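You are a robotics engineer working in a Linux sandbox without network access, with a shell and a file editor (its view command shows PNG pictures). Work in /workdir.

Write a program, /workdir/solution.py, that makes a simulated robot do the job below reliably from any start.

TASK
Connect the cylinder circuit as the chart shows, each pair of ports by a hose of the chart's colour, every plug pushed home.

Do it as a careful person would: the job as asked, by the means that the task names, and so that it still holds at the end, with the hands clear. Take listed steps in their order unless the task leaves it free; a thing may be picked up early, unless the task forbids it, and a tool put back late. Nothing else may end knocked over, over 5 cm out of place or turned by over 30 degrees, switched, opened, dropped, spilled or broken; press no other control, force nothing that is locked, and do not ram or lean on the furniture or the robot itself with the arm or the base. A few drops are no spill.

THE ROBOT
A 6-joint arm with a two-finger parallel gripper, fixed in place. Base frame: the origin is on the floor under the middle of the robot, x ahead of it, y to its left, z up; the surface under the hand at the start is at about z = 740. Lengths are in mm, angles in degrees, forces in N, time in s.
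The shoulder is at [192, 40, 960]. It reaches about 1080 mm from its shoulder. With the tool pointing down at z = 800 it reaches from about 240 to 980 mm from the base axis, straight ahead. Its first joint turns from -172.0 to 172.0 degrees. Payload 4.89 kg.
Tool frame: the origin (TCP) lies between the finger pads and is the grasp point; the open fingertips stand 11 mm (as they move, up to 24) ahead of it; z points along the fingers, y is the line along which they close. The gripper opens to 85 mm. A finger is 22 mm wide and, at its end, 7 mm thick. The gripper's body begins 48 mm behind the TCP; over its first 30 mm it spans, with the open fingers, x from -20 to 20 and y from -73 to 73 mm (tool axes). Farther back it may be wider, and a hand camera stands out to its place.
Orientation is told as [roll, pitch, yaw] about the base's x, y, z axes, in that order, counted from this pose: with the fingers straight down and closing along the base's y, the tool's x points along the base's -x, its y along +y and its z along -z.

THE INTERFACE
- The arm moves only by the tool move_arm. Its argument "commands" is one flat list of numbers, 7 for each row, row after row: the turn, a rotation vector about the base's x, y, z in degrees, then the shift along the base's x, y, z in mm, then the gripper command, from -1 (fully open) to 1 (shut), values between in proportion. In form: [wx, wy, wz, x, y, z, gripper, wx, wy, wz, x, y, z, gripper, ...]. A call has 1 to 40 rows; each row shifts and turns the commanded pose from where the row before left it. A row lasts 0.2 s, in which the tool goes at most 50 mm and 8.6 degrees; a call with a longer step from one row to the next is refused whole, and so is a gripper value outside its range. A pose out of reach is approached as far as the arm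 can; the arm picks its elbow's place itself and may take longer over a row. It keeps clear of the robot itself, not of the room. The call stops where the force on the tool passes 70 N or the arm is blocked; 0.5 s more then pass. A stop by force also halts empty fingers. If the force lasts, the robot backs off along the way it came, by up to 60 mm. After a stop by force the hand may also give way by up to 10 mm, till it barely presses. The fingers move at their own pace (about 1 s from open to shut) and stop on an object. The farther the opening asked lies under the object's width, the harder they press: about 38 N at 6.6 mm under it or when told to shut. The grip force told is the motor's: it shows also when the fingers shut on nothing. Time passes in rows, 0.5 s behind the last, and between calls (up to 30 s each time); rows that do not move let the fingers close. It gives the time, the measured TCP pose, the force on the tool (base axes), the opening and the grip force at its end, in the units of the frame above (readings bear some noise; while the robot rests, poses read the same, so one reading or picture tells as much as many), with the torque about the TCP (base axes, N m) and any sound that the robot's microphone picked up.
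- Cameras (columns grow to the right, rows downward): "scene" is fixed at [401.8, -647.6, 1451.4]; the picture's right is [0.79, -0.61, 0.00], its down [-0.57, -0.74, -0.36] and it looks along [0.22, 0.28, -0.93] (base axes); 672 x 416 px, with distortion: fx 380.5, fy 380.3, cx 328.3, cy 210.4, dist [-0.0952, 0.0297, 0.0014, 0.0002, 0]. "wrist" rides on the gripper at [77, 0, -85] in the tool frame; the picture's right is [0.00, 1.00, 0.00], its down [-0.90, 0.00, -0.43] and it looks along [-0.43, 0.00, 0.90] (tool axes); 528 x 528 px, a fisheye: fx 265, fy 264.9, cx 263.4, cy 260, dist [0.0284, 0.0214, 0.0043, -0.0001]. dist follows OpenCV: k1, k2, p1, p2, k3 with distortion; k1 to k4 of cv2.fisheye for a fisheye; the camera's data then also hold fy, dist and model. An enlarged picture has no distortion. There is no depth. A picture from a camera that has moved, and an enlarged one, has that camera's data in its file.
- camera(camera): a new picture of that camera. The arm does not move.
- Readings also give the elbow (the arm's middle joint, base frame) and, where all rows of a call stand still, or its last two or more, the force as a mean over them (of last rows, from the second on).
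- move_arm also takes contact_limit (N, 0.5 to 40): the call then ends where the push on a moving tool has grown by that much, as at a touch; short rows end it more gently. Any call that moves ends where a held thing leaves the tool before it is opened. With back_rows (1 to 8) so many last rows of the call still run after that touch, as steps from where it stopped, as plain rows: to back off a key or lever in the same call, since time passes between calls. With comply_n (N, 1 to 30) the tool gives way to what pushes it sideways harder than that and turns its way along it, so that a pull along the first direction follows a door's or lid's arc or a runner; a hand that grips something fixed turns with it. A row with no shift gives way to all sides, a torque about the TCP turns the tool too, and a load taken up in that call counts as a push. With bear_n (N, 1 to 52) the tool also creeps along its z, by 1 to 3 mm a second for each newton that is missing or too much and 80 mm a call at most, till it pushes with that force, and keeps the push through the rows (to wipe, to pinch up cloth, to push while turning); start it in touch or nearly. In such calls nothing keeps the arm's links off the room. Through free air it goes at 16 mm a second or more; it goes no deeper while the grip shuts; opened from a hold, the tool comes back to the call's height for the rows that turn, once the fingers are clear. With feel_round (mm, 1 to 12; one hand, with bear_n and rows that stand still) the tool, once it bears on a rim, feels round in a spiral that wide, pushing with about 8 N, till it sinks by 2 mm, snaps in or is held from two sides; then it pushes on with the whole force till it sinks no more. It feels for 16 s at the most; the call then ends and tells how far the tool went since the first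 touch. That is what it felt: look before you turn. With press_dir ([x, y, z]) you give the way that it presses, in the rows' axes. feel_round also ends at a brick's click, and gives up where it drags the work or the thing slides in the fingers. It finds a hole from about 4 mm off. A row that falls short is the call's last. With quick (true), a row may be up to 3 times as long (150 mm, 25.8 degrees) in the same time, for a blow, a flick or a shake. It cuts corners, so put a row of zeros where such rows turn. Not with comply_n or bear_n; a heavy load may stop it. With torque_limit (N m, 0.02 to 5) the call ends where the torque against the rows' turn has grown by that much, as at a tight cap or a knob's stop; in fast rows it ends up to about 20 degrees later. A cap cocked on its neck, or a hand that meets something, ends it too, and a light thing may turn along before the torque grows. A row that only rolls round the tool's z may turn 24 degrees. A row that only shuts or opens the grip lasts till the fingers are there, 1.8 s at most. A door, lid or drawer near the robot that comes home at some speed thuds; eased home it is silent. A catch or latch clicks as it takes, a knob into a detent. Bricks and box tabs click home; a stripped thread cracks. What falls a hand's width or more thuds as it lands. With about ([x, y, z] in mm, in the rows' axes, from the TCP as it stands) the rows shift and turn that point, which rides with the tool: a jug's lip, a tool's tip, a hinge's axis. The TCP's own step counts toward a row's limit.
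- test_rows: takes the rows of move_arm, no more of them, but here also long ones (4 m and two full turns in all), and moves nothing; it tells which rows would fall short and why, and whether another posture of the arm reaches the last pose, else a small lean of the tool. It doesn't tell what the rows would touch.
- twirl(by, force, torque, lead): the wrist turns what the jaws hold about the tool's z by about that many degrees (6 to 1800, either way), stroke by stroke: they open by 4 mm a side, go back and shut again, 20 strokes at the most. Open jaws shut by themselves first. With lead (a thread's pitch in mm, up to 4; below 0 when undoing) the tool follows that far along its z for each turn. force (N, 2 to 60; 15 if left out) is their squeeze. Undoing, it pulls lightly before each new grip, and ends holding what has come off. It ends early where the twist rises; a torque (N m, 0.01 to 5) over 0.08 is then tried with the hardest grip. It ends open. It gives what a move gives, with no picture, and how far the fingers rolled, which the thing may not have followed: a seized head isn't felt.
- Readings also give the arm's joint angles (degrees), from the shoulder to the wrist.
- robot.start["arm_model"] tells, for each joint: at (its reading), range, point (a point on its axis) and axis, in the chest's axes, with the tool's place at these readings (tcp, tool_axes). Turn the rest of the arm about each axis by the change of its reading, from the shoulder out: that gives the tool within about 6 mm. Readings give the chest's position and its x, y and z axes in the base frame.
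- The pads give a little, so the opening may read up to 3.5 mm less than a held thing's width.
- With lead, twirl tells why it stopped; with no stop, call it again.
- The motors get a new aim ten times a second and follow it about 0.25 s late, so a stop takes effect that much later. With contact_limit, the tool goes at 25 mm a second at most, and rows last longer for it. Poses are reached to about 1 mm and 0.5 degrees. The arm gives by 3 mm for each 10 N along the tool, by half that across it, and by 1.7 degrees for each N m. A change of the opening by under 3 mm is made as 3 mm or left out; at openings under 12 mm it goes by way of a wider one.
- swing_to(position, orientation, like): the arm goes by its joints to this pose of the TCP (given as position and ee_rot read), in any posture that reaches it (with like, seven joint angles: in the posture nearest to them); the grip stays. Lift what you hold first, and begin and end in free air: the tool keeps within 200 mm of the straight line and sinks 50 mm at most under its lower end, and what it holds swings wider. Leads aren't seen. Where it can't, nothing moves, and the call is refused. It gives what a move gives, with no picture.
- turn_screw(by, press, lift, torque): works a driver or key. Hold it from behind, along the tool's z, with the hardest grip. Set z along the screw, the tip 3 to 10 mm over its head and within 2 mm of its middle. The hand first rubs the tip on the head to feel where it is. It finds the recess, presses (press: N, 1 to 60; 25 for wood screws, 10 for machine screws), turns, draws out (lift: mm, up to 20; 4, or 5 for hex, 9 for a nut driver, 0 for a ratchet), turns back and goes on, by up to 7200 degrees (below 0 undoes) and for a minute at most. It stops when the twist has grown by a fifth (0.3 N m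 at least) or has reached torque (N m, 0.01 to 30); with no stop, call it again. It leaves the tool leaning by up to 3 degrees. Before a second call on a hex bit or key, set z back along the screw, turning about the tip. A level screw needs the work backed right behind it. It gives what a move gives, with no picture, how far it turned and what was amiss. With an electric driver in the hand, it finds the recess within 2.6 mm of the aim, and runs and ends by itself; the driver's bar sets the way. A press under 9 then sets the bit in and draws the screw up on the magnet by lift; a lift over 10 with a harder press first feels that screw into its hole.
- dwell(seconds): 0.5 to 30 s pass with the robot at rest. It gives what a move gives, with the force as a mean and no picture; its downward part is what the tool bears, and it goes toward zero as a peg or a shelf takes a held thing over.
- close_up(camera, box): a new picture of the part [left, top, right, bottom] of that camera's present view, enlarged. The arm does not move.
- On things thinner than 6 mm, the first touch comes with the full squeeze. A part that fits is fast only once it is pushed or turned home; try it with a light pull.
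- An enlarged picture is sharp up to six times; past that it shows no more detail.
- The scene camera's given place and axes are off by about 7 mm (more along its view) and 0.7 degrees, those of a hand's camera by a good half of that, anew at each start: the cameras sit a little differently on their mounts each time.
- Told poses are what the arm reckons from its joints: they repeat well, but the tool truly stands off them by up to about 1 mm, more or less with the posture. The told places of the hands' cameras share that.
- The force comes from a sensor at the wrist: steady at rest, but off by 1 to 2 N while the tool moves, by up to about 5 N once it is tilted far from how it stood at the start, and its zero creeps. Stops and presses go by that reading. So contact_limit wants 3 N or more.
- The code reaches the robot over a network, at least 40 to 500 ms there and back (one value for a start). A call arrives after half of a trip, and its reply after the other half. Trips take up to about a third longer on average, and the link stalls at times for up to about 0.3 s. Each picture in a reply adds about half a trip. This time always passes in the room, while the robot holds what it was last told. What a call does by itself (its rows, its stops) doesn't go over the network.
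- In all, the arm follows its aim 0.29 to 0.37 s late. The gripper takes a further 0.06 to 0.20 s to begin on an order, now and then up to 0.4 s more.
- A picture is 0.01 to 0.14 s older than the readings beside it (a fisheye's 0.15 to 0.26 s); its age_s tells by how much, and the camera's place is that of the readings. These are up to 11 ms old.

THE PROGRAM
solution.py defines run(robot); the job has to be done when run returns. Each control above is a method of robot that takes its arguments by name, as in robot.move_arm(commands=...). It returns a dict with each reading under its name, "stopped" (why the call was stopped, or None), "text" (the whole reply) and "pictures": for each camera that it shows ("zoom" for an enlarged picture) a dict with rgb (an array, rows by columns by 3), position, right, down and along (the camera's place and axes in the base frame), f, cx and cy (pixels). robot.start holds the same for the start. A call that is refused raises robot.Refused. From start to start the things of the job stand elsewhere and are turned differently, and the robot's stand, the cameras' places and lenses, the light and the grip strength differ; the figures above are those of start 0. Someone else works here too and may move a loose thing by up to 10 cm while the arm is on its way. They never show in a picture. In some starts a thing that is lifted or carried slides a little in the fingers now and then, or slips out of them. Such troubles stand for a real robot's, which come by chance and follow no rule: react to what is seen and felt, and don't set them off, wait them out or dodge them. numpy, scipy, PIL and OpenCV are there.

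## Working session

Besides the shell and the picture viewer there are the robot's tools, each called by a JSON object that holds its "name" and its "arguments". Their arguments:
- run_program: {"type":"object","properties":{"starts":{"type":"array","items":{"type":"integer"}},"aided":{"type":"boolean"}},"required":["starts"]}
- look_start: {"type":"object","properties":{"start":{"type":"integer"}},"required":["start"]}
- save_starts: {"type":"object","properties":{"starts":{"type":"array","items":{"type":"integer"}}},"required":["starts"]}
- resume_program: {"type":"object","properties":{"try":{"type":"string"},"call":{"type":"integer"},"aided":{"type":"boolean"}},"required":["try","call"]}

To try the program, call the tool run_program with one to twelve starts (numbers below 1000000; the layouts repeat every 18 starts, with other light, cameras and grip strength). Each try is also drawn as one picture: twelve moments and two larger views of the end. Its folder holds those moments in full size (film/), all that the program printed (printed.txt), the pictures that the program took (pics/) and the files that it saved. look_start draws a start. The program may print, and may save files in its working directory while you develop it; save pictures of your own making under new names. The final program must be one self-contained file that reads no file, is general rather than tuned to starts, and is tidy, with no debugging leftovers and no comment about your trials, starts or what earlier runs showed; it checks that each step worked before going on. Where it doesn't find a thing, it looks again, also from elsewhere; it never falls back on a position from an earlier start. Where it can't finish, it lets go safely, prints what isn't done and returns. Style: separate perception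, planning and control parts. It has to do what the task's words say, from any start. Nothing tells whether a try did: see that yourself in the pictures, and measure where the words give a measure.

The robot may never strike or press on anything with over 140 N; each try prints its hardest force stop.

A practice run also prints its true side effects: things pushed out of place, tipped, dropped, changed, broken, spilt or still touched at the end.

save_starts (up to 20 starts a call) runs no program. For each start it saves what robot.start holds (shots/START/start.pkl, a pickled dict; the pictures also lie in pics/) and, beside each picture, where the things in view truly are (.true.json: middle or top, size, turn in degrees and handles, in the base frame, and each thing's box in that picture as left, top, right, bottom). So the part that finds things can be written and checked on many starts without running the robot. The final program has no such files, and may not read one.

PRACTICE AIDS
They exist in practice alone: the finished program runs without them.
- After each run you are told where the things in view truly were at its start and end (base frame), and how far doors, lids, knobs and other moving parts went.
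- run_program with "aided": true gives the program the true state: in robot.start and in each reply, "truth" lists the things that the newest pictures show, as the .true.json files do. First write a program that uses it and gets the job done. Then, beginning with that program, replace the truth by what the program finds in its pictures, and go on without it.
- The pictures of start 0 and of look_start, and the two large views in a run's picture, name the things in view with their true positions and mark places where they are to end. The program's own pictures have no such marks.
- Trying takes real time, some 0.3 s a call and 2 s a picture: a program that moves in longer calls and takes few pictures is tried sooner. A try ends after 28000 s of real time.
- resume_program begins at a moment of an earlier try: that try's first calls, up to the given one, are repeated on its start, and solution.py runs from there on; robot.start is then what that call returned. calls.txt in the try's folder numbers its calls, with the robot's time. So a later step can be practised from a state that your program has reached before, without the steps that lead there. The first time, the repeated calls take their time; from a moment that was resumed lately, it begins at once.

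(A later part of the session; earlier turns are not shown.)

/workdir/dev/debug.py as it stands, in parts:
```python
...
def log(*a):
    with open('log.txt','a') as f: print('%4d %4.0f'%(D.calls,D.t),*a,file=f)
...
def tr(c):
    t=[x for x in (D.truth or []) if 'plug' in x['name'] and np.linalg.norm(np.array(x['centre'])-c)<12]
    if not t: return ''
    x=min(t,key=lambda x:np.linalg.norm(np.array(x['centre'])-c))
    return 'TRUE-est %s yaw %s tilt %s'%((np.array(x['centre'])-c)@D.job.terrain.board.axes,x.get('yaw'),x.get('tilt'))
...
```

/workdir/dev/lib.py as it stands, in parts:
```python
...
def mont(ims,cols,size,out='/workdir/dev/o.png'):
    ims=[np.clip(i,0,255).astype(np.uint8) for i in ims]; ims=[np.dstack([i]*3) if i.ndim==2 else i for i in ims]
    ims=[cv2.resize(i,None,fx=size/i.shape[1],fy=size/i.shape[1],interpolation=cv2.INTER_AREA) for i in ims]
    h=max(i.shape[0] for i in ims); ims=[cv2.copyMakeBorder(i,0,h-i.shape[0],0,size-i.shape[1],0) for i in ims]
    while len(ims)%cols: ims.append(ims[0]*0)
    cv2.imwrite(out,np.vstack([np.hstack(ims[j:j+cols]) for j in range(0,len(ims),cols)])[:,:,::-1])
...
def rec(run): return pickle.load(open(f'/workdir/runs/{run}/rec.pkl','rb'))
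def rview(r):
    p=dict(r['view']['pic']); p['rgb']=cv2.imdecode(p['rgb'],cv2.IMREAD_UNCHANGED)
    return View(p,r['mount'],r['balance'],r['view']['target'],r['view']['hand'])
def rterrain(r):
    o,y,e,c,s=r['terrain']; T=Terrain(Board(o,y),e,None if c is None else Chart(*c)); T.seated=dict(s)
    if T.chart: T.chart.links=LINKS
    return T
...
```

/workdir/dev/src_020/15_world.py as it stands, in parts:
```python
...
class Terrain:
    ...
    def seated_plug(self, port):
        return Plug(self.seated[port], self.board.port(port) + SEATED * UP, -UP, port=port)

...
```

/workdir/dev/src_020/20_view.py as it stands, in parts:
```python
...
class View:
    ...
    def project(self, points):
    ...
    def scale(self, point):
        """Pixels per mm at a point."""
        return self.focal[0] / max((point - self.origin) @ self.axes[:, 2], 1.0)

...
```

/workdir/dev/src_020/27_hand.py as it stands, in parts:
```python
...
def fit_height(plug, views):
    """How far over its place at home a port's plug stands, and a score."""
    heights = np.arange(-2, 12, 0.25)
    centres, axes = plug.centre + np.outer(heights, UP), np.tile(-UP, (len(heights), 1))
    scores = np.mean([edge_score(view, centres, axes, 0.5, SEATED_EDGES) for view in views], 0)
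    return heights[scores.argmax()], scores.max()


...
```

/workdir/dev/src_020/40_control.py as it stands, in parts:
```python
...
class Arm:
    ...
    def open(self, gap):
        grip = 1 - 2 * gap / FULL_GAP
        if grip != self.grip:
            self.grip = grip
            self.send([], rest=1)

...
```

```bash
cd /workdir && dev/ov $(cd runs; ls -d 021_*); sed -n 108,160p runs/021_start70/log.txt | cut -c1-220; cat dev/endview.py; ls runs/021_start70 runs/021_start70/film
```

```text
== 021_start54
<v4-A>; 50 put; <v2-B>; <P2-v1>; <green 2-v14>; <red 2-v12>; 350 put; <P1-green 1>; <P3-red 1>; 498 !arm was held up; 557 END cpu 140 missing []; 
== 021_start56
<v4-A>; <v2-B>; <P2-v1>; <green 2-v14>; 273 !no-end; <red 2-v12>; <P1-green 1>; <P3-red 1>; 454 !arm was held up; 519 END cpu 132 missing []; 
== 021_start58
<v4-A>; <v2-B>; <P2-v1>; <green 2-v14>; <red 2-v12>; <P1-green 1>; <P3-red 1>; 515 END cpu 130 missing []; 
== 021_start59
<v4-A>; <v2-B>; 149 TUG; 158 put; 182 put; <P2-v1>; <green 2-v14>; <red 2-v12>; <P1-green 1>; <P3-red 1>; 500 !arm was held up; 558 END cpu 138 missing []; 
== 021_start60
<v4-A>; <v2-B>; 119 TUG; 126 put; <P2-v1>; 281 put; 306 put; 330 put; <green 2-v14>; 512 put; 535 put; <red 2-v12>; 657 TUG; 665 put; 741 put; 751 !arm was held up; 763 put; <P1-green 1>; <P3-red 1>; 946 !arm was held up; 1007 END cpu 202 missing []; 
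== 021_start62
<v4-A>; <v2-B>; 134 !no-end; 149 TUG; 157 put; <P2-v1>; <green 2-v14>; <red 2-v12>; <P1-green 1>; <P3-red 1>; 564 END cpu 136 missing []; 
== 021_start63
<v4-A>; <v2-B>; <P2-v1>; <green 2-v14>; 249 put; 273 put; 297 put; <red 2-v12>; 377 !arm was held up; 405 !arm was held up; <P1-green 1>; <P3-red 1>; 509 !arm was held up; 517 !arm was held up; 547 !arm was held up; 581 END cpu 145 missing []; 
== 021_start64
<v4-A>; <v2-B>; <P2-v1>; <green 2-v14>; <red 2-v12>; 356 !no-end; <P1-green 1>; <P3-red 1>; 470 !arm was held up; 534 END cpu 132 missing []; 
== 021_start66
<v4-A>; <v2-B>; 177 put; <P2-v1>; <green 2-v14>; <red 2-v12>; <P1-green 1>; <P3-red 1>; 564 END cpu 136 missing []; 
== 021_start67
<v4-A>; 50 put; 72 put; 94 put; <v2-B>; <P2-v1>; <green 2-v14>; <red 2-v12>; 394 put; 418 put; 443 put; <P1-green 1>; <P3-red 1>; 655 END cpu 169 missing []; 
== 021_start68
<v4-A>; 50 put; <v2-B>; <P2-v1>; <green 2-v14>; <red 2-v12>; <P1-green 1>; <P3-red 1>; 528 END cpu 133 missing []; 
== 021_start70
<v4-A>; 50 put; 73 put; <v2-B>; <P2-v1>; <green 2-v14>; <red 2-v12>; 385 put; <P1-green 1>; <P3-red 1>; 598 END cpu 153 missing []; 
 267  754       [ -0.1  -0.1 -13.6] [-0.6  1.1  5.2] 13.6 
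 276  777 review: unseen [] LOST []
 276  777 loops  4-A n61 top56| 2-B n59 top55|P2- 1 n62 top54
 276  777 ===== ('green 2', 'valve 14', 'yellow')
 282  796 survey [-268.7   -8.3  -34. ] yel[-245.1  -64.9  -40.6] h-16 e0 s0.77 L0.85|yel[-236.8  -18.7  -40.7] h-15 e5 s0.76 L0.85
 286  810   fit 2 yel[-244.8  -64.9  -41.2] h-16 e0 s0.80 L0.85 
 290  822   fit 3 yel[-245.   -64.7  -41.2] h-16 e0 s0.82 L0.85 
 290  822    take lean 40 back 0 gap 27 cost 0.2 rpy [ 0.  50.1 28.8] q [-11.7  79.   18.7  55.5 119.9 -28.7]
 294  832   held 14.0 35.8 [0.1 0.  0.2]
 295  832   hold lean 39.7 dtip [-0.3 -0.1 -0. ] s0.58
 295  832   LAY green 2 spot [-341.6  -82.7  -38.2] phi -154 side 45 rows 71 top 382
 300  856   hold lean 40.2 dtip [0.  0.1 0.2] s0.64
 301  856   push green 2 h 45 from [0. 1.] ring-model [-0.5  0.5] 
 302  860       [-0.2 -0.8  7.3] [ 1.7 -1.7 -0.8] 14.0 
 303  864       [ 0.1 -0.1 -4.4] [ 2.1 -4.7  5.9] 14.0 
 304  866       [ 0.2 -0.1 -9.2] [ 0.9 -0.3 17.5] 14.0 
 305  868    HEARD snap
 305  868       [  0.3   0.2 -13.4] [ 1.5 -1.5 11.4] 14.0 
 306  869       [  0.4   0.2 -13.3] [ 2.3 -2.3  7.1] 14.0 
 315  897 survey [-260.2  -44.4  -20. ] yel[-308.   -60.8  -40.1] h168 e1 s0.76 L0.93>green 2
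 319  908   fit 2 yel[-308.1  -62.   -40.7] h169 e0 s0.81 L0.93>green 2 
 323  926   fit 3 yel[-307.6  -61.6  -41. ] h167 e-1 s0.82 L0.93>green 2 
 323  926    take lean 40 back 0 gap 27 cost 0.2 rpy [  -0.    50.1 -146.2] q [-32.   52.4  98.5 177.   45.6 125. ]
 327  937   held 14.0 35.6 [ 0.2  0.  -0.2]
 328  937   hold lean 40.1 dtip [-0.  -0.2  0.7] s0.57
 330  952   hold lean 40.8 dtip [ 0.   0.3 -0. ] s0.59
 331  952   push valve 14 h -84 from [ 0. -1.] ring-model [0.4 0.3] 
 332  956       [-0.4 -0.3  7.7] [1.1 1.4 0.5] 14.0 
 333  960       [-0.2  0.3 -4.4] [2.1 1.  6.7] 14.0 
 334  962       [-1.   0.4 -9.2] [ 3.4  1.9 17.7] 14.0 
 335  964       [-1.1  0.4 -9.7] [ 3.4  1.4 19.5] 14.0 
 336  965       [ -1.5   0.4 -11.6] [ 0.9  2.4 18. ] 14.0 
 337  967       [ -1.7   0.4 -11.6] [ 2.   2.7 21.1] 14.0 
 338  969       [ -1.9   0.5 -11.8] [ 0.2  1.5 24.5] 14.0 
 339  970       [ -2.    0.4 -12.4] [ 1.7  2.8 25.6] 14.0 
 340  972       [ -2.    0.4 -12.4] [ 0.9  1.4 28.2] 14.0 
 341  973       [ -2.    0.5 -12.5] [ 1.4  1.5 30.1] 14.0 
 342  975       [ -2.2   0.5 -12.5] [ 1.7  1.2 33.4] 14.0 
 343  977       [-0.2  0.5 -3.2] [0.7 1.8 0.5] 14.0 
 345  980   hold lean 38.6 dtip [-1.3 -0.8 -0.6] s0.56
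 346  980   push valve 14 h -75 from [18. -4.] ring-model [-0.2  0.2] 
 347  985       [  9.2 -16.1   2.6] [0.9 1.9 0.3] 14.0 
 348  988       [-4.5  7.2  2. ] [0.5 1.  0.1] 14.0 
 349  990       [-0.1  1.   7.3] [0.5 1.8 0.2] 14.0 
 350  993       [-0.1  0.2 -3.9] [-1.1  3.4  6.6] 14.0 
 351  996       [-0.7  0.3 -9.1] [ 1.9  2.4 17.4] 14.0 
 352  997       [ -1.1   0.3 -11. ] [-0.1  3.3 16.9] 14.0 
 353  999       [ -1.    0.4 -11.3] [ 3.1  2.2 19.5] 14.0 
 354 1000    HEARD snap
 354 1000       [ -1.2   0.1 -12.1] [ 0.8  3.6 20.1] 14.0 
 355 1002       [ -1.1   0.2 -12.1] [-1.2  0.1 11.7] 14.0 
 364 1027 review: unseen [] LOST []
 364 1027 loops  4-A n61 top55| 2-B n60 top56|P2- 1 n61 top57| 2-14 n47 top55
# endview.py RUN...: the last overview picture of each try, laid flat on the board
exec(open('/workdir/dev/lib.py').read())
ims=[]
for run in sys.argv[1:]:
    r=[x for x in rec(run) if x['tag']=='view' and x['radius']==185][-3]; v=rview(r); T=rterrain(r)
    im=v.flatten(v.rgb,T.board,np.arange(-215,215,.9),np.arange(-150,200,.9),5).transpose(1,0,2)[::-1]
    im=(255*(np.clip(im,0,255)/255)**.75).astype(np.uint8).copy(); cv2.putText(im,run[9:],(5,22),0,.8,(255,0,0),2); ims.append(im)
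mont(ims,4,420)
runs/021_start70:
calls.txt
film
film.png
log.txt
pics
printed.txt
rec.pkl
solution.py

runs/021_start70/film:
00_0s.png
01_53s.png
02_98s.png
03_166s.png
04_277s.png
05_388s.png
06_610s.png
07_810s.png
08_1004s.png
09_1249s.png
10_1466s.png
11_1762s.png
```

```bash
cd /workdir && cat dev/lib.py; cat dev/pics.py | head -30; cat > dev/t_h.py <<'E'
# t_h.py RUN PORT: crops round a seated plug in all overview pictures, with the height fit
exec(open('/workdir/dev/lib.py').read())
run,port=sys.argv[1:3]
R=[x for x in rec(run) if x['tag']=='view' and x['radius']==185 and port in x['terrain'][4]]
ims=[]
for i in range(0,len(R),3):
    vs=[rview(r) for r in R[i:i+3]]; T=rterrain(R[i]); p=T.seated_plug(port)
    print(R[i]['call'],fit_height(p,vs),[tuple(np.round(fit_height(p,[v]),2)) for v in vs],vs[0].scale(p.centre))
    for v in vs:
        x,y=v.project(p.centre); h=int(32*v.scale(p.centre))
        c=cv2.getRectSubPix(np.clip(v.rgb,0,255).astype(np.uint8),(2*h,2*h),(float(x),float(y)))
        ims.append(cv2.resize((255*(c/255)**.75).astype(np.uint8),(300,300),interpolation=cv2.INTER_CUBIC))
mont(ims,3,300)
E
python3 dev/t_h.py 021_start70 'valve 14'; grep -E '^ *(33[0-9]|34[0-9]|35[0-9])\b' runs/021_start70/calls.txt | cut -c1-150 | head -40
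```

```text
import glob,pickle,sys,time,os
for f in sorted(glob.glob('/workdir/src/*.py')): exec(compile(open(f).read(),f,'exec'))
def survey(s):
    d=pickle.load(open(f'/workdir/runs/007_start{s}/log.pkl','rb')); b=Board(*d['board']); return d['log'],b,d['mount']
def mont(ims,cols,size,out='/workdir/dev/o.png'):
    ims=[np.clip(i,0,255).astype(np.uint8) for i in ims]; ims=[np.dstack([i]*3) if i.ndim==2 else i for i in ims]
    ims=[cv2.resize(i,None,fx=size/i.shape[1],fy=size/i.shape[1],interpolation=cv2.INTER_AREA) for i in ims]
    h=max(i.shape[0] for i in ims); ims=[cv2.copyMakeBorder(i,0,h-i.shape[0],0,size-i.shape[1],0) for i in ims]
    while len(ims)%cols: ims.append(ims[0]*0)
    cv2.imwrite(out,np.vstack([np.hstack(ims[j:j+cols]) for j in range(0,len(ims),cols)])[:,:,::-1])
LINKS=[('P1','green 1','blue'),('P2','valve 1','blue'),('P3','red 1','blue'),('green 2','valve 14','yellow'),('red 2','valve 12','yellow'),('valve 4','A','black'),('valve 2','B','black')]
STARTS=[0,1,2,4,7,8,12,17]
def draw(view,plugs):
    im=np.clip(view.rgb,0,255).astype(np.uint8).copy()
    for p in plugs:
        if p.hose is not None and len(p.hose):
            for q in view.project(p.hose): cv2.circle(im,tuple(np.clip(q,-999,999).astype(int)),1,(255,0,255) if p.partner else (255,128,0),-1)
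        a,b=np.clip(view.project(p.at(np.array([-13.,25]))),-999,999).astype(int); cv2.arrowedLine(im,tuple(a),tuple(b),(0,255,0),1,tipLength=.2)
        cv2.putText(im,'%.2f'%p.score,tuple(b+[3,-5]),0,.4,(255,0,0))
    return im
np.set_printoptions(precision=2, suppress=True, linewidth=200)
def rec(run): return pickle.load(open(f'/workdir/runs/{run}/rec.pkl','rb'))
def rview(r):
    p=dict(r['view']['pic']); p['rgb']=cv2.imdecode(p['rgb'],cv2.IMREAD_UNCHANGED)
    return View(p,r['mount'],r['balance'],r['view']['target'],r['view']['hand'])
def rterrain(r):
    o,y,e,c,s=r['terrain']; T=Terrain(Board(o,y),e,None if c is None else Chart(*c)); T.seated=dict(s)
    if T.chart: T.chart.links=LINKS
    return T
def outline(im,v,c,a,col=(255,0,0)):
    e1=unit(np.cross(a,c-v.origin)); e2=np.cross(a,e1); t=np.radians(np.arange(0,360,15.))[:,None]
    for s,r in ((-13,7),(13,7),(25,3)):
        for q in v.project(c+s*a+r*(np.cos(t)*e1+np.sin(t)*e2)): cv2.circle(im,tuple(np.clip(q,-999,999).astype(int)),1,col,-1)
    for sg in (-1,1):
        for q in v.project(c+np.arange(-13,14,4.)[:,None]*a+sg*7*e1): cv2.circle(im,tuple(np.clip(q,-999,999).astype(int)),1,col,-1)
    return im
def u8(v): return np.clip(v.rgb,0,255).astype(np.uint8).copy()
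# pics.py run size cols call call ... : recorded views (gamma lifted), surveys drawn in
exec(open('/workdir/dev/lib.py').read())
Rr=rec(sys.argv[1]); size,cols=int(sys.argv[2]),int(sys.argv[3]); ims=[]
for a in sys.argv[4:]:
    lo,hi=(int(x) for x in (a.split('-')*2)[:2]) if '-' in a else (int(a),int(a))
    for i,r in enumerate(Rr):
        if r['tag']=='view' and lo<=r['call']<=hi:
            v=rview(r); im=(255*(np.clip(v.rgb,0,255)/255)**.75).astype(np.uint8)
            nx=[x for x in Rr[i+1:i+4] if x['tag']=='survey']
            if nx and r['radius']>100 and not os.environ.get('RAW'):
                for col,c,ax,sc,port,hose,par in nx[0]['plugs']:
                    for q in v.project(hose[::2]) if len(hose) else []: cv2.circle(im,tuple(np.clip(q,-999,999).astype(int)),1,(255,0,255) if par is not None else (255,128,0),-1)
                    if not port:
                        a_,b_=np.clip(v.project(c+np.outer([-13,26],ax)),-999,999).astype(int); cv2.arrowedLine(im,tuple(a_),tuple(b_),(0,255,0),1,tipLength=.2)
            cv2.putText(im,str(r['call']),(5,22),0,.8,(255,0,0),2); ims.append(im)
mont(ims,cols,size)
360 (np.float64(-0.25), np.float32(0.42633775)) [(np.float64(-1.0), np.float64(0.3)), (np.float64(-0.25), np.float64(0.49)), (np.float64(0.0), np.float64(0.49))] 1.166862838219788
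455 (np.float64(0.75), np.float32(0.41299567)) [(np.float64(-2.0), np.float64(0.29)), (np.float64(0.75), np.float64(0.5)), (np.float64(0.25), np.float64(0.47))] 1.1405515241303352
523 (np.float64(1.5), np.float32(0.41328645)) [(np.float64(0.25), np.float64(0.29)), (np.float64(1.75), np.float64(0.5)), (np.float64(1.5), np.float64(0.46))] 1.1678322358154487
594 (np.float64(0.0), np.float32(0.42339265)) [(np.float64(5.25), np.float64(0.33)), (np.float64(0.5), np.float64(0.49)), (np.float64(-0.75), np.float64(0.48))] 1.1973092171783575
330 952.3 s close_up
331 953.3 s close_up
332 956.1 s move_arm
333 959.5 s move_arm
334 962.1 s move_arm
335 963.8 s move_arm
336 965.4 s move_arm
337 967.0 s move_arm
338 968.6 s move_arm
339 970.2 s move_arm
340 971.8 s move_arm
341 973.4 s move_arm
342 975.0 s move_arm
343 977.2 s move_arm
344 980.5 s move_arm
345 980.9 s close_up
346 982.0 s close_up
347 984.7 s move_arm
348 987.8 s move_arm
349 989.6 s move_arm
350 992.9 s move_arm
351 995.5 s move_arm
352 997.1 s move_arm
353 998.8 s move_arm
354 1000.4 s move_arm
355 1001.7 s move_arm
356 1003.7 s move_arm
357 1006.7 s move_arm
358 1013.8 s move_arm
359 1017.0 s move_arm
```

View /workdir/dev/o.png

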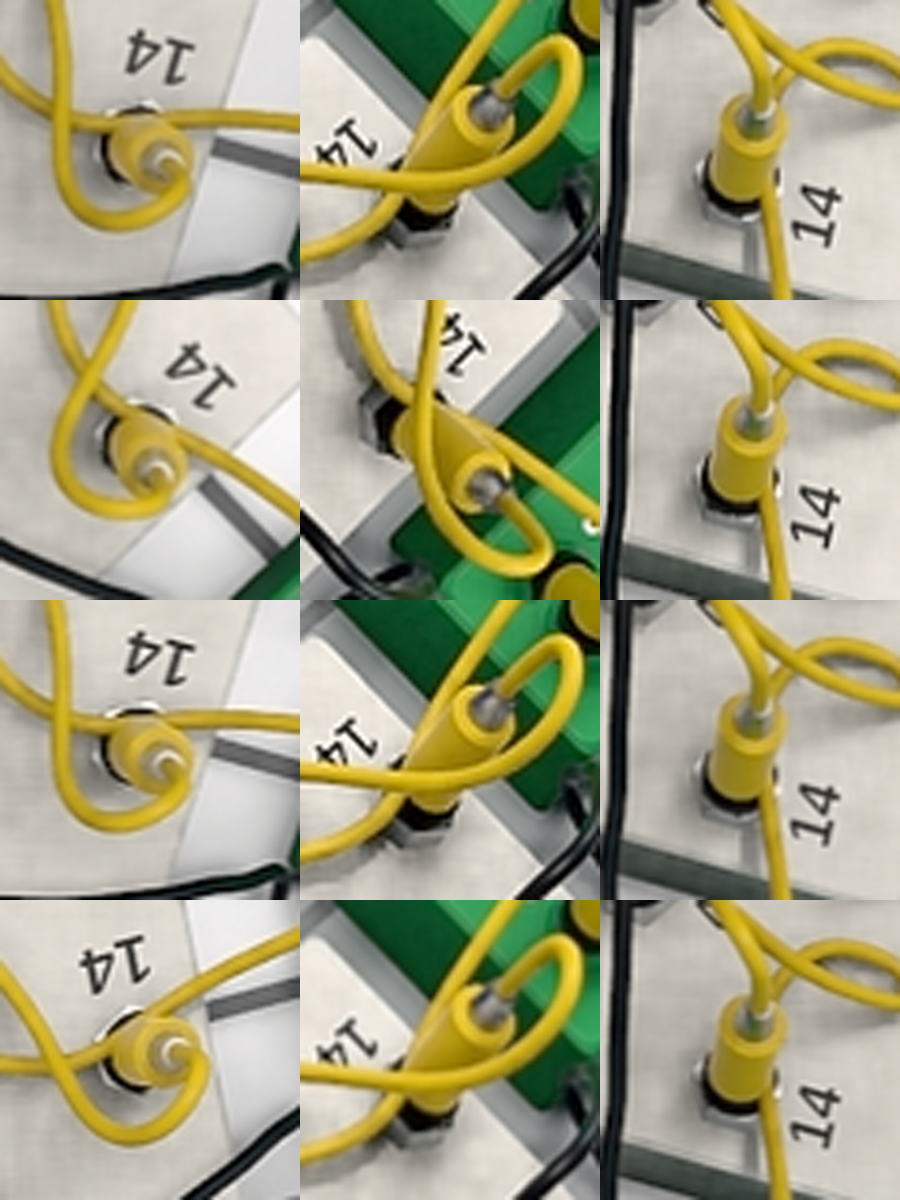

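```bash
cd /workdir && cat > dev/t_snap.py <<'E'
import glob,re,sys,numpy as np
rows=[]
for f in sorted(glob.glob('/workdir/runs/0[12]*/log.txt')):
    if int(f.split('/')[-2][:3])<13: continue
    L=open(f).read().split('\n'); port=None
    for i,l in enumerate(L):
        m=re.search(r'push (.*) h -?\d+ from',l)
        if m: port=m.group(1); tr=[]
        m=re.match(r' *(\d+) +\d+ +\[(.*?)\] \[(.*?)\]',l)
        if m and port is not None: tr.append((int(m.group(1)),np.array(m.group(2).split(),float),np.array(m.group(3).split(),float)))
        if m and i>1 and 'HEARD snap' in L[i-2]:
            free=[t for t in tr if t[1][2]>5][-1][2] if any(t[1][2]>5 for t in tr) else np.zeros(3)
            a,b=tr[-2],tr[-1]; rows.append((f.split('/')[-2],port,a[0],a[1][2],a[2][2]-free[2],b[1][2],b[2][2]-free[2],max(t[2][2] for t in tr)-free[2]))
print(len(rows)); d=np.array([r[3:] for r in rows]); print(np.percentile(d,[0,1,5,25,50,75,95,99,100],axis=0).round(1))
for r in sorted(rows,key=lambda r:-r[5])[:22]: print(r[:3],np.round(r[3:],1))
print()
for r in sorted(rows,key=lambda r:-r[4])[:12]: print(r[:3],np.round(r[3:],1))
E
python3 dev/t_snap.py; grep -H -E "HEIGHT|RESEAT" runs/0[12]*/log.txt | sed 's/runs.//; s/.log.txt//' | cut -c1-150 | awk '{print}' | tail -60
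```

```text
516
[[-19.2   8.  -19.3   2.8   8.1]
 [-14.7   8.4 -14.8   3.3   8.6]
 [-13.8   9.5 -13.8   4.4   9.5]
 [-13.5  10.9 -13.5   5.5  11. ]
 [-13.3  12.  -13.4   6.6  16.7]
 [-13.2  13.  -13.2   7.4  17.9]
 [-12.9  15.  -12.9   8.7  19.4]
 [-12.1  17.9 -12.6   9.3  23.4]
 [-11.5  20.  -12.1  11.5  27.1]]
('021_start70', 'valve 14', 354) [-12.1  19.9 -12.1  11.5  19.9]
('021_start68', 'P2', 239) [-12.3  16.7 -12.2   2.8  16.7]
('013_start24', 'P3', 686) [-12.5  13.  -12.4   5.5  19.8]
('019_start39', 'red 2', 434) [-12.5   8.8 -12.4   5.8   8.8]
('021_start56', 'P2', 193) [-12.3   9.3 -12.4   5.    9.3]
('021_start64', 'P2', 234) [-12.6   8.4 -12.6   6.    8.4]
('021_start68', 'red 2', 382) [-12.6  13.3 -12.6   8.1  13.3]
('021_start54', 'valve 1', 252) [-12.6  17.  -12.7   8.5  18.1]
('013_start28', 'B', 154) [-12.6  12.2 -12.8   7.2  16.1]
('013_start29', 'P2', 251) [-12.9  16.  -12.8   7.   21.6]
('019_start39', 'P3', 579) [-12.7   9.2 -12.8   3.9   9.2]
('019_start48', 'P2', 193) [-12.8  11.4 -12.8   4.6  11.4]
('021_start63', 'B', 121) [-12.8  11.9 -12.8   7.2  11.9]
('021_start68', 'valve 14', 307) [-12.8  11.2 -12.8   7.4  11.2]
('013_start28', 'A', 110) [-12.9  12.9 -12.9   8.3  18.3]
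('013_start28', 'valve 1', 555) [-12.8  11.2 -12.9   3.7  11.2]
('013_start28', 'valve 12', 591) [-12.9  12.6 -12.9   5.7  12.6]
('013_start29', 'valve 12', 384) [-12.8  14.7 -12.9   8.7  19.2]
('019_start46', 'green 2', 440) [-13.   11.8 -12.9   4.9  11.8]
('019_start46', 'valve 12', 479) [-12.9  14.6 -12.9   8.7  14.6]
('019_start51', 'valve 2', 153) [-13.   10.5 -12.9   6.   10.5]
('019_start51', 'green 1', 394) [-13.   10.7 -12.9   6.3  10.7]

('021_start68', 'valve 12', 353) [-13.9  20.  -13.8   7.6  27.1]
('021_start70', 'valve 14', 354) [-12.1  19.9 -12.1  11.5  19.9]
('021_start60', 'valve 2', 208) [-15.   19.2 -15.    9.6  24.2]
('021_start59', 'A', 59) [-13.8  18.2 -13.8   8.8  23.3]
('019_start47', 'A', 88) [-14.3  17.9 -14.3   8.1  22.3]
('021_start60', 'valve 1', 399) [-16.2  17.9 -16.2   8.6  24.8]
('013_start29', 'valve 14', 320) [-13.5  17.7 -13.6  10.4  24.7]
('021_start54', 'valve 1', 252) [-12.6  17.  -12.7   8.5  18.1]
('013_start33', 'valve 1', 404) [-14.7  16.8 -14.8   8.7  23.2]
('021_start60', 'red 2', 829) [-19.2  16.7 -19.3   7.3  25.8]
('021_start68', 'P2', 239) [-12.3  16.7 -12.2   2.8  16.7]
('013_start28', 'valve 14', 453) [-13.3  16.5 -13.3   8.7  22.8]
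013_start28: 120  276   HEIGHT valve 4 3 1.25 s0.44  TRUE-est [-0.5  0.2 -0.9] yaw -166.0 tilt 1
013_start28: 127  293   HEIGHT valve 4 3 0.00 s0.58 close TRUE-est [-0.5  0.2 -0.9] yaw -166.0 tilt 1
013_start28: 492 1216   HEIGHT B 3 1.50 s0.40  
013_start28: 499 1231   HEIGHT B 3 -1.00 s0.47 close 
013_start28: 499 1231   HEIGHT valve 1 3 0.75 s0.33  TRUE-est [ 2.2 -0.2  6.1] yaw -123.0 tilt 7
013_start28: 506 1248   HEIGHT valve 1 3 5.50 s0.42 close TRUE-est [ 2.2 -0.2  6.1] yaw -123.0 tilt 7
013_start28: 506 1248   HEIGHT P2 3 1.75 s0.42  TRUE-est [-1.2 -0.1  2.1] yaw -126.0 tilt 0
013_start28: 513 1267   HEIGHT P2 3 3.00 s0.63 close TRUE-est [-1.2 -0.1  2.1] yaw -126.0 tilt 0
013_start28: 513 1267 RESEAT P2
013_start28: 539 1331 RESEAT valve 1
013_start31: 121  300   HEIGHT valve 4 3 1.25 s0.40  TRUE-est [-0.4 -0.4 -0.6] yaw -161.0 tilt 1
013_start31: 128  316   HEIGHT valve 4 3 0.50 s0.53 close TRUE-est [-0.4 -0.4 -0.6] yaw -161.0 tilt 1
013_start31: 313  821   HEIGHT valve 1 3 0.25 s0.35  TRUE-est [ 0.1 -0.4 -0.6] yaw 119.0 tilt 1
013_start31: 319  836   HEIGHT valve 1 3 0.00 s0.59 close TRUE-est [ 0.1 -0.4 -0.6] yaw 119.0 tilt 1
013_start31: 319  836   HEIGHT P2 3 -1.00 s0.33  TRUE-est [ 0.8 -0.3 -0.6] yaw -126.0 tilt 1
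013_start31: 326  856   HEIGHT P2 3 -1.25 s0.52 close TRUE-est [ 0.8 -0.3 -0.6] yaw -126.0 tilt 1
013_start31: 492 1309   HEIGHT green 2 3 -0.50 s0.34  TRUE-est [ 0.1 -0.9 -0.6] yaw 122.0 tilt 0
013_start31: 498 1324   HEIGHT green 2 3 -1.00 s0.58 close TRUE-est [ 0.1 -0.9 -0.6] yaw 122.0 tilt 0
013_start31: 498 1324   HEIGHT valve 14 3 -0.75 s0.35  TRUE-est [ 0.1 -1.3 -0.6] yaw 110.0 tilt 0
013_start31: 504 1342   HEIGHT valve 14 3 -1.25 s0.65 close TRUE-est [ 0.1 -1.3 -0.6] yaw 110.0 tilt 0
013_start31: 572 1537   HEIGHT red 2 3 -0.75 s0.34  
013_start31: 579 1554   HEIGHT red 2 3 -1.00 s0.55 close 
013_start31: 579 1554   HEIGHT valve 12 3 -1.25 s0.34  
013_start31: 585 1571   HEIGHT valve 12 3 -0.50 s0.55 close 
013_start31: 747 2046   HEIGHT valve 1 3 0.50 s0.32  TRUE-est [ 0.1 -0.4 -0.6] yaw 119.0 tilt 1
013_start31: 753 2060   HEIGHT valve 1 3 -0.75 s0.56 close TRUE-est [ 0.1 -0.4 -0.6] yaw 119.0 tilt 1
013_start31: 753 2060   HEIGHT valve 12 3 -0.75 s0.34  
013_start31: 759 2076   HEIGHT valve 12 3 -0.25 s0.49 close 
013_start32: 274  677   HEIGHT valve 1 3 1.25 s0.40  TRUE-est [-0.7 -0.7  0.2] yaw 160.0 tilt 0
013_start32: 280  690   HEIGHT valve 1 3 -0.25 s0.64 close TRUE-est [-0.7 -0.7  0.2] yaw 160.0 tilt 0
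013_start34: 599 1693   HEIGHT valve 4 3 1.75 s0.40  TRUE-est [ 0.5 -0.7  0. ] yaw -175.0 tilt 1
013_start34: 605 1708   HEIGHT valve 4 3 -0.50 s0.53 close TRUE-est [ 0.5 -0.7  0. ] yaw -175.0 tilt 1
013_start34: 605 1708   HEIGHT B 3 2.00 s0.31  
013_start34: 611 1723   HEIGHT B 3 -0.25 s0.38 close 
019_start39: 589 1546   HEIGHT A 3 1.25 s0.47  
019_start39: 595 1560   HEIGHT A 3 -0.25 s0.57 close 
019_start43: 163  413   HEIGHT B 3 1.25 s0.40  
019_start43: 170  431   HEIGHT B 3 -0.25 s0.55 close 
019_start50: 527 1472   HEIGHT valve 4 3 1.25 s0.41  
019_start50: 533 1486   HEIGHT valve 4 3 0.25 s0.53 close 
021_start54: 184  449   HEIGHT valve 2 3 1.25 s0.50  
021_start54: 191  464   HEIGHT valve 2 3 0.25 s0.57 close 
021_start56: 513 1469   HEIGHT B 3 2.00 s0.40  
021_start56: 519 1485   HEIGHT B 3 -0.25 s0.56 close 
021_start58: 165  405   HEIGHT valve 2 3 1.25 s0.47  
021_start58: 171  419   HEIGHT valve 2 3 0.00 s0.61 close 
021_start59:  98  235   HEIGHT valve 4 3 1.25 s0.47  
021_start59: 105  251   HEIGHT valve 4 3 0.25 s0.51 close 
021_start62: 347  904   HEIGHT valve 14 3 0.00 s0.35  
021_start62: 353  921   HEIGHT valve 14 3 -1.00 s0.64 close 
021_start62: 558 1488   HEIGHT valve 14 3 0.00 s0.34  
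021_start62: 564 1500   HEIGHT valve 14 3 -0.75 s0.64 close 
021_start63: 432 1182   HEIGHT valve 12 3 0.75 s0.31  
021_start63: 438 1198   HEIGHT valve 12 3 0.25 s0.62 close 
021_start63: 575 1627   HEIGHT valve 4 3 2.50 s0.40  
021_start63: 581 1646   HEIGHT valve 4 3 0.25 s0.57 close 
021_start64: 244  589   HEIGHT valve 1 3 -0.50 s0.35  
021_start64: 250  603   HEIGHT valve 1 3 -0.50 s0.61 close 
021_start64: 528 1344   HEIGHT valve 1 3 -1.50 s0.34  
021_start64: 534 1356   HEIGHT valve 1 3 -1.00 s0.57 close 
```

```bash
cd /workdir; RAW=1 python3 dev/pics.py 021_start70 400 4 330-331 345-346; ls runs/021_start70/pics | sed -n 100,112p
```

```text
177_zoom.png
179_zoom.json
179_zoom.png
182_zoom.json
182_zoom.png
184_zoom.json
184_zoom.png
186_zoom.json
186_zoom.png
188_zoom.json
188_zoom.png
192_zoom.json
192_zoom.png
```

View /workdir/dev/o.png

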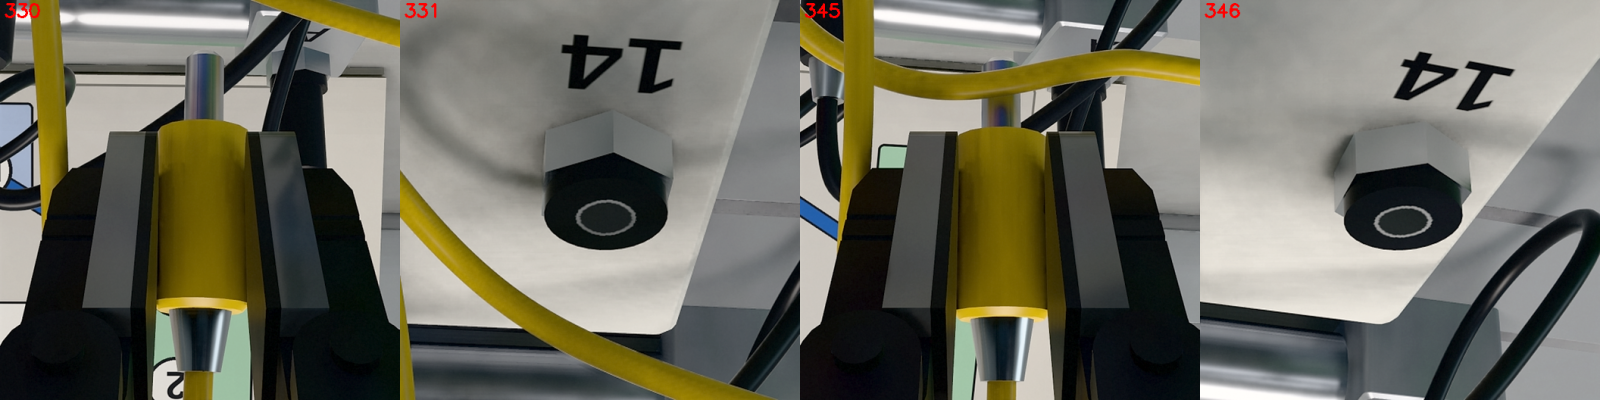

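```bash
cd /workdir && ls dev/*.py; for f in dev/x_*.py dev/resume*.py; do [ -f $f ] && echo "--- $f" && head -c 2500 $f; done; cat dev/ed.py
```

```text
dev/ba.py
dev/base.py
dev/build.py
dev/collect.py
dev/debug.py
dev/dry.py
dev/ed.py
dev/ends.py
dev/endview.py
dev/exp.py
dev/lib.py
dev/lint.py
dev/m.py
dev/mont.py
dev/old_hand.py
dev/pics.py
dev/rect.py
dev/t_case.py
dev/t_det.py
dev/t_fit.py
dev/t_fit2.py
dev/t_flop.py
dev/t_h.py
dev/t_held.py
dev/t_held2.py
dev/t_land.py
dev/t_lay.py
dev/t_loops.py
dev/t_moved.py
dev/t_opt.py
dev/t_push.py
dev/t_seat.py
dev/t_snap.py
dev/t_spot.py
dev/t_sur.py
dev/t_truth.py
dev/x_edge.py
dev/x_lay.py
dev/x_peek.py
dev/x_relay.py
dev/x_relay2.py
dev/x_tug.py
--- dev/x_edge.py
def edge_score(view, centres, axes, blur):
    """How sharp a view is across the edges of plugs at trial places."""
    if ("smooth", blur) not in view.cache:
        view.cache["smooth", blur] = cv2.GaussianBlur(np.sqrt(view.rgb + 6), (0, 0), blur * view.scale(view.target))
    edges, is_rim = plug_edges()
    across = unit(np.cross(axes, view.origin - centres))
    frames = np.stack([axes, np.cross(across, axes), across], 1)
    normals = blur * np.where(is_rim[:, None], (1, 0, 0), (0, 0, 1))
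    sides = [view.sample(view.cache["smooth", blur], centres[:, None] + (edges + s * normals) @ frames) for s in (-1, 1)]
    step = np.linalg.norm(sides[0] - sides[1], axis=2)
    return np.mean(step / (step + KS), 1)
KS=1.4
def sharpen(views, plug, plan=((2.0,.7),(1.4,.5),(1.0,.5),(.7,.35),(.5,.35),(.35,.25),(.25,.25)), n=600, keep=20):
    rng = np.random.default_rng(0)
    centres, axes = plug.centre[None], plug.axis[None]
    for spread, blur in plan:
        centres = np.resize(centres, (n, 3)) + rng.normal(size=(n, 3)) * spread * 0.7
        axes = unit(np.resize(axes, (n, 3)) + rng.normal(size=(n, 3)) * spread * 0.04)
        score = sum(edge_score(view, centres, axes, blur) for view in views) / len(views)
        elite = np.argsort(-score)[:keep]
        centres, axes = centres[elite], axes[elite]
    return centres[:10].mean(0), unit(axes[:10].mean(0)), score.max()
--- dev/x_lay.py
_move=Hands.move
def _mv(h,pos,rot):
    if h.hold is None or len(pos)<45: return _move(h,pos,rot)
    b=D.job.terrain.board; n=len(pos)
    cuts=list(range(8,n-23,8))+list(range(n-23,n,4))+[n]; a=0
    for c in cuts:
        h.arm.follow(pos[a:c],rot[a:c],rest=2); a=c; peek(h,'row %d/%d'%(c,n),c>=n-23)
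def peek(h,tag,pic=True):
    b=D.job.terrain.board; h.arm.picture('scene'); col=D.link[2]
    t=[x for x in D.truth if x['name']==col+' hose plug']
    if h.hold is not None: D.held=h.arm.point(h.hold.centre)
    t.sort(key=lambda x:np.linalg.norm(x['centre']-D.held))
    log('PEEK',tag,'held',loc(D.held).round(),'|'.join('%s t%s'%(loc(x['centre']).round(),x.get('tilt')) for x in t[1:2]))
    if pic:
        v=View(h.arm.robot.start['pictures']['scene']); x,y=np.clip(v.project(D.held*(1,1,0)+880*UP),(100,100),(572,316))
        p=h.arm.picture('scene',[int(x-100),int(y-100),int(x+100),int(y+100)]); cv2.imwrite('x%04d.png'%D.calls,np.asarray(p['rgb'],np.uint8)[:,:,::-1])
Hands.move=_mv
def _run(j):
    j.arm.open(RELEASE_GAP); j.eyes.find_board(); j.links=working_order(j.eyes.find_chart()); j.take_stock([(-300,40)])
    for l in (j.links[1],j.links[3]):
        D.link=l; j.first_end(l,0); peek(j.hands,'released')
Job.run=_run
--- dev/x_peek.py
def peek(arm,tag,at=None,half=70):
    v=View(arm.picture('scene')); x,y=np.clip(v.project(arm.pos+10*UP if at is None else at),(half,half),(672-half,416-half))
    p=arm.picture('scene',[int(x-half),int(y-half),int(x+half),int(y+half)]); cv2.imwrite('x_%s.png'%tag,np.asarray(p['rgb'],np.uint8)[:,:,::-1])
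    cv2.imwrite('w_%s.png'%tag,np.asarray(arm.picture('wrist')['rgb'],np.uint8)[:,:,::-1])
def run(robot):
    arm=Arm(robot); arm.grip=1.0
    peek(arm,'0')
--- dev/x_relay.py
import pickle
RUN,CALL,LINK='013_start33',136,('valve 2','B','black')
def peek(arm,tag,at,half=100):
    v=View(arm.robot.start['pictures']['scene']) if 'scene' in arm.robot.start['pictures'] else View(arm.picture('scene'))
    x,y=np.clip(v.project(at),(half,half),(672-half,416-half))
    p=arm.picture('scene',[int(x-half),int(y-half),int(x+half),int(y+half)]); cv2.imwrite('x_%s.png'%tag,np.asarray(p['rgb'],np.uint8)[:,:,::-1])
def run(robot):
    Rr=pickle.load(open(f'/workdir/runs/{RUN}/rec.pkl','rb')); r=[r for r in Rr if r['tag']=='view' and r['call']<=CALL][-1]
    o,y,e,c,s=r['terrain']; T=Terrain(Board(o,y),e,Chart(*c)); T.seated=dict(s)
    st=pickle.load(open('/workdir/shots/%d/start.pkl'%(int(RUN.split('start')[1])%18),'rb'))
    class R:
        start=dict(robot.start,**robot.dwell(seconds=0.5)); Refused=robot.Refused
        def __getattr__(s,n): return getattr(robot,n)
    arm=Arm(R()); arm.grip=1.0
    P=Planner(Kinematics(st),T); LINKS=[('P1','green 1'),('P2','valve 1'),('P3','red 1'),('green 2','valve 14'),('red 2','valve 12'),('valve 4','A'),('valve 2','B')]
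    P.pairs={a:b for k in LINKS for a,b in (k,k[::-1])}
    ly=[x for x in Rr if x['tag']=='lying' and x['call']<=CALL]; clutter=merged([v for k,v in ly[-1]['lying'].items() if k!=LINK])
    hold=Hold(**r['hold']); port,spot,(pos,rot)=P.laying(arm.pose,hold,LINK[:2],clutter,0); n=len(pos)
    print(port,T.board.local(spot).round(),n); print(np.c_[T.board.local(pos),tool_angles(rot)][::4].round().astype(int).tolist())
    a=0
    for k,c in enumerate([16,32,n-23,n-20,n-16,n-12,n-8,n-4,n]):
        arm.follow(pos[a:c],rot[a:c],rest=1); a=c; peek(arm,k,(spot+arm.pos)/2)
--- dev/x_relay2.py
import pickle
RUN,CALL,LINK='013_start33',136,('valve 2','B','black')
def peek(arm,tag,at,half=100):
    v=View(arm.robot.start['pictures']['scene']) if 'scene' in arm.robot.start['pictures'] else View(arm.picture('scene'))
    x,y=np.clip(v.project(at),(half,half),(672-half,416-half))
    p=arm.picture('scene',[int(x-half),int(y-half),int(x+half),int(y+half)]); cv2.imwrite('x_%s.png'%tag,np.asarray(p['rgb'],np.uint8)[:,:,::-1])
def run(robot):
    Rr=pickle.load(open(f'/workdir/runs/{RUN}/rec.pkl','rb')); r=[r for r in Rr if r['tag']=='view' and r['call']<=CALL][-1]
    o,y,e,c,s=r['terrain']; T=Terrain(Board(o,y),e,Chart(*c)); T.seated=dict(s)
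    st=pickle.load(open('/workdir/shots/%d/start.pkl'%(int(RUN.split('start')[1])%18),'rb'))
    class R:
        start=dict(robot.start,**robot.dwell(seconds=0.5)); Refused=robot.Refused
        def __getattr__(s,n): return getattr(robot,n)
    arm=Arm(R()); arm.grip=1.0
    P=Planner(Kinematics(st),T); LINKS=[('P1','green 1'),('P2','valve 1'),('P3','red 1'),('green 2','valve 14'),('red 2','valve 12'),('valve 4','A'),('valve 2','B')]
    P.pairs={a:b for k in LINKS for a,b in (k,k[::-1])}
    ly=[x for x in Rr if x['tag']=='lying' and x['call']<=CALL]; clutter=merged([v for k,v in ly[-1]['lying'].items() if k!=LINK])
    hold=Hold(**r['hold']); H=Hands(arm,P); H.hold=hold; start=arm.pose
    land=P.landings
    def where(spot,port):
        v=View(arm.picture('scene')); x,y=np.clip(v.project(T.board.world((200,120,-40))),(70,70),(602,346))
        t=robot.close_up(camera='scene',box=[int(x-70),int(y-70),int(x+70),int(y+70)])['truth']
        c=[np.array(x['centre']) for x in t if x['name'].startswith('black') and 'plug' in x['name'] and x['centre'][2]<790]
        if not c: return 'none'
        w=unit((spot-T.board.port(port))*(1,1,0)); d=c[0]-spot
        return '%d,%d'%(d@w,d@np.cross(UP,w))
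    for twist in TWISTS:
        def only(*a):
            return [o for o in land(*a) if abs(abs(wrap(heading(o[2][1]@hold.side)+180-heading(o[3]-T.board.port(o[1]))))-twist)<3]
        P.landings=only
        port,spot,(pos,rot)=P.laying(start,hold,LINK[:2],clutter,0); n=len(pos); k=n-24
        top=np.flatnonzero(pos[:,2]>pos[:,2].max()-12)[-1]+1
        out=[]
        for mode in MODES:
            if mode=='cont': H.move(pos,rot)
            if mode=='top': H.move(pos[:top],rot[:top]); arm.send([],rest=10); H.move(pos[top:],rot[top:])
            if mode=='touch': H.move(pos[:k+1],rot[:k+1]); arm.send([],rest=4); H.mov--- dev/x_tug.py
# stress: at the first go, some hoses may only be taken by the tube
_g=Planner.grasps
def _grasps(p,plug,holds,clutter,daring):
    j=D.job
    if not holds[0][0].by_hose and j.steps[D.link]==1 and (j.links.index(D.link)+int(j.arm.robot.start['position'][0]*10))%3==0: return []
    return _g(p,plug,holds,clutter,daring)
Planner.grasps=_grasps
class Ed:
    def __init__(s,p): s.p='/workdir/'+p; s.s=open(s.p).read()
    def rep(s,a,b):
        assert s.s.count(a)==1,(s.s.count(a),a); s.s=s.s.replace(a,b)
    def between(s,a,b,new):
        i=s.s.index(a); j=s.s.index(b,i) if b else len(s.s); s.s=s.s[:i]+new+s.s[j:]
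    def __enter__(s): return s
    def __exit__(s,t,*a):
        if t is None: open(s.p,'w').write(s.s)
```

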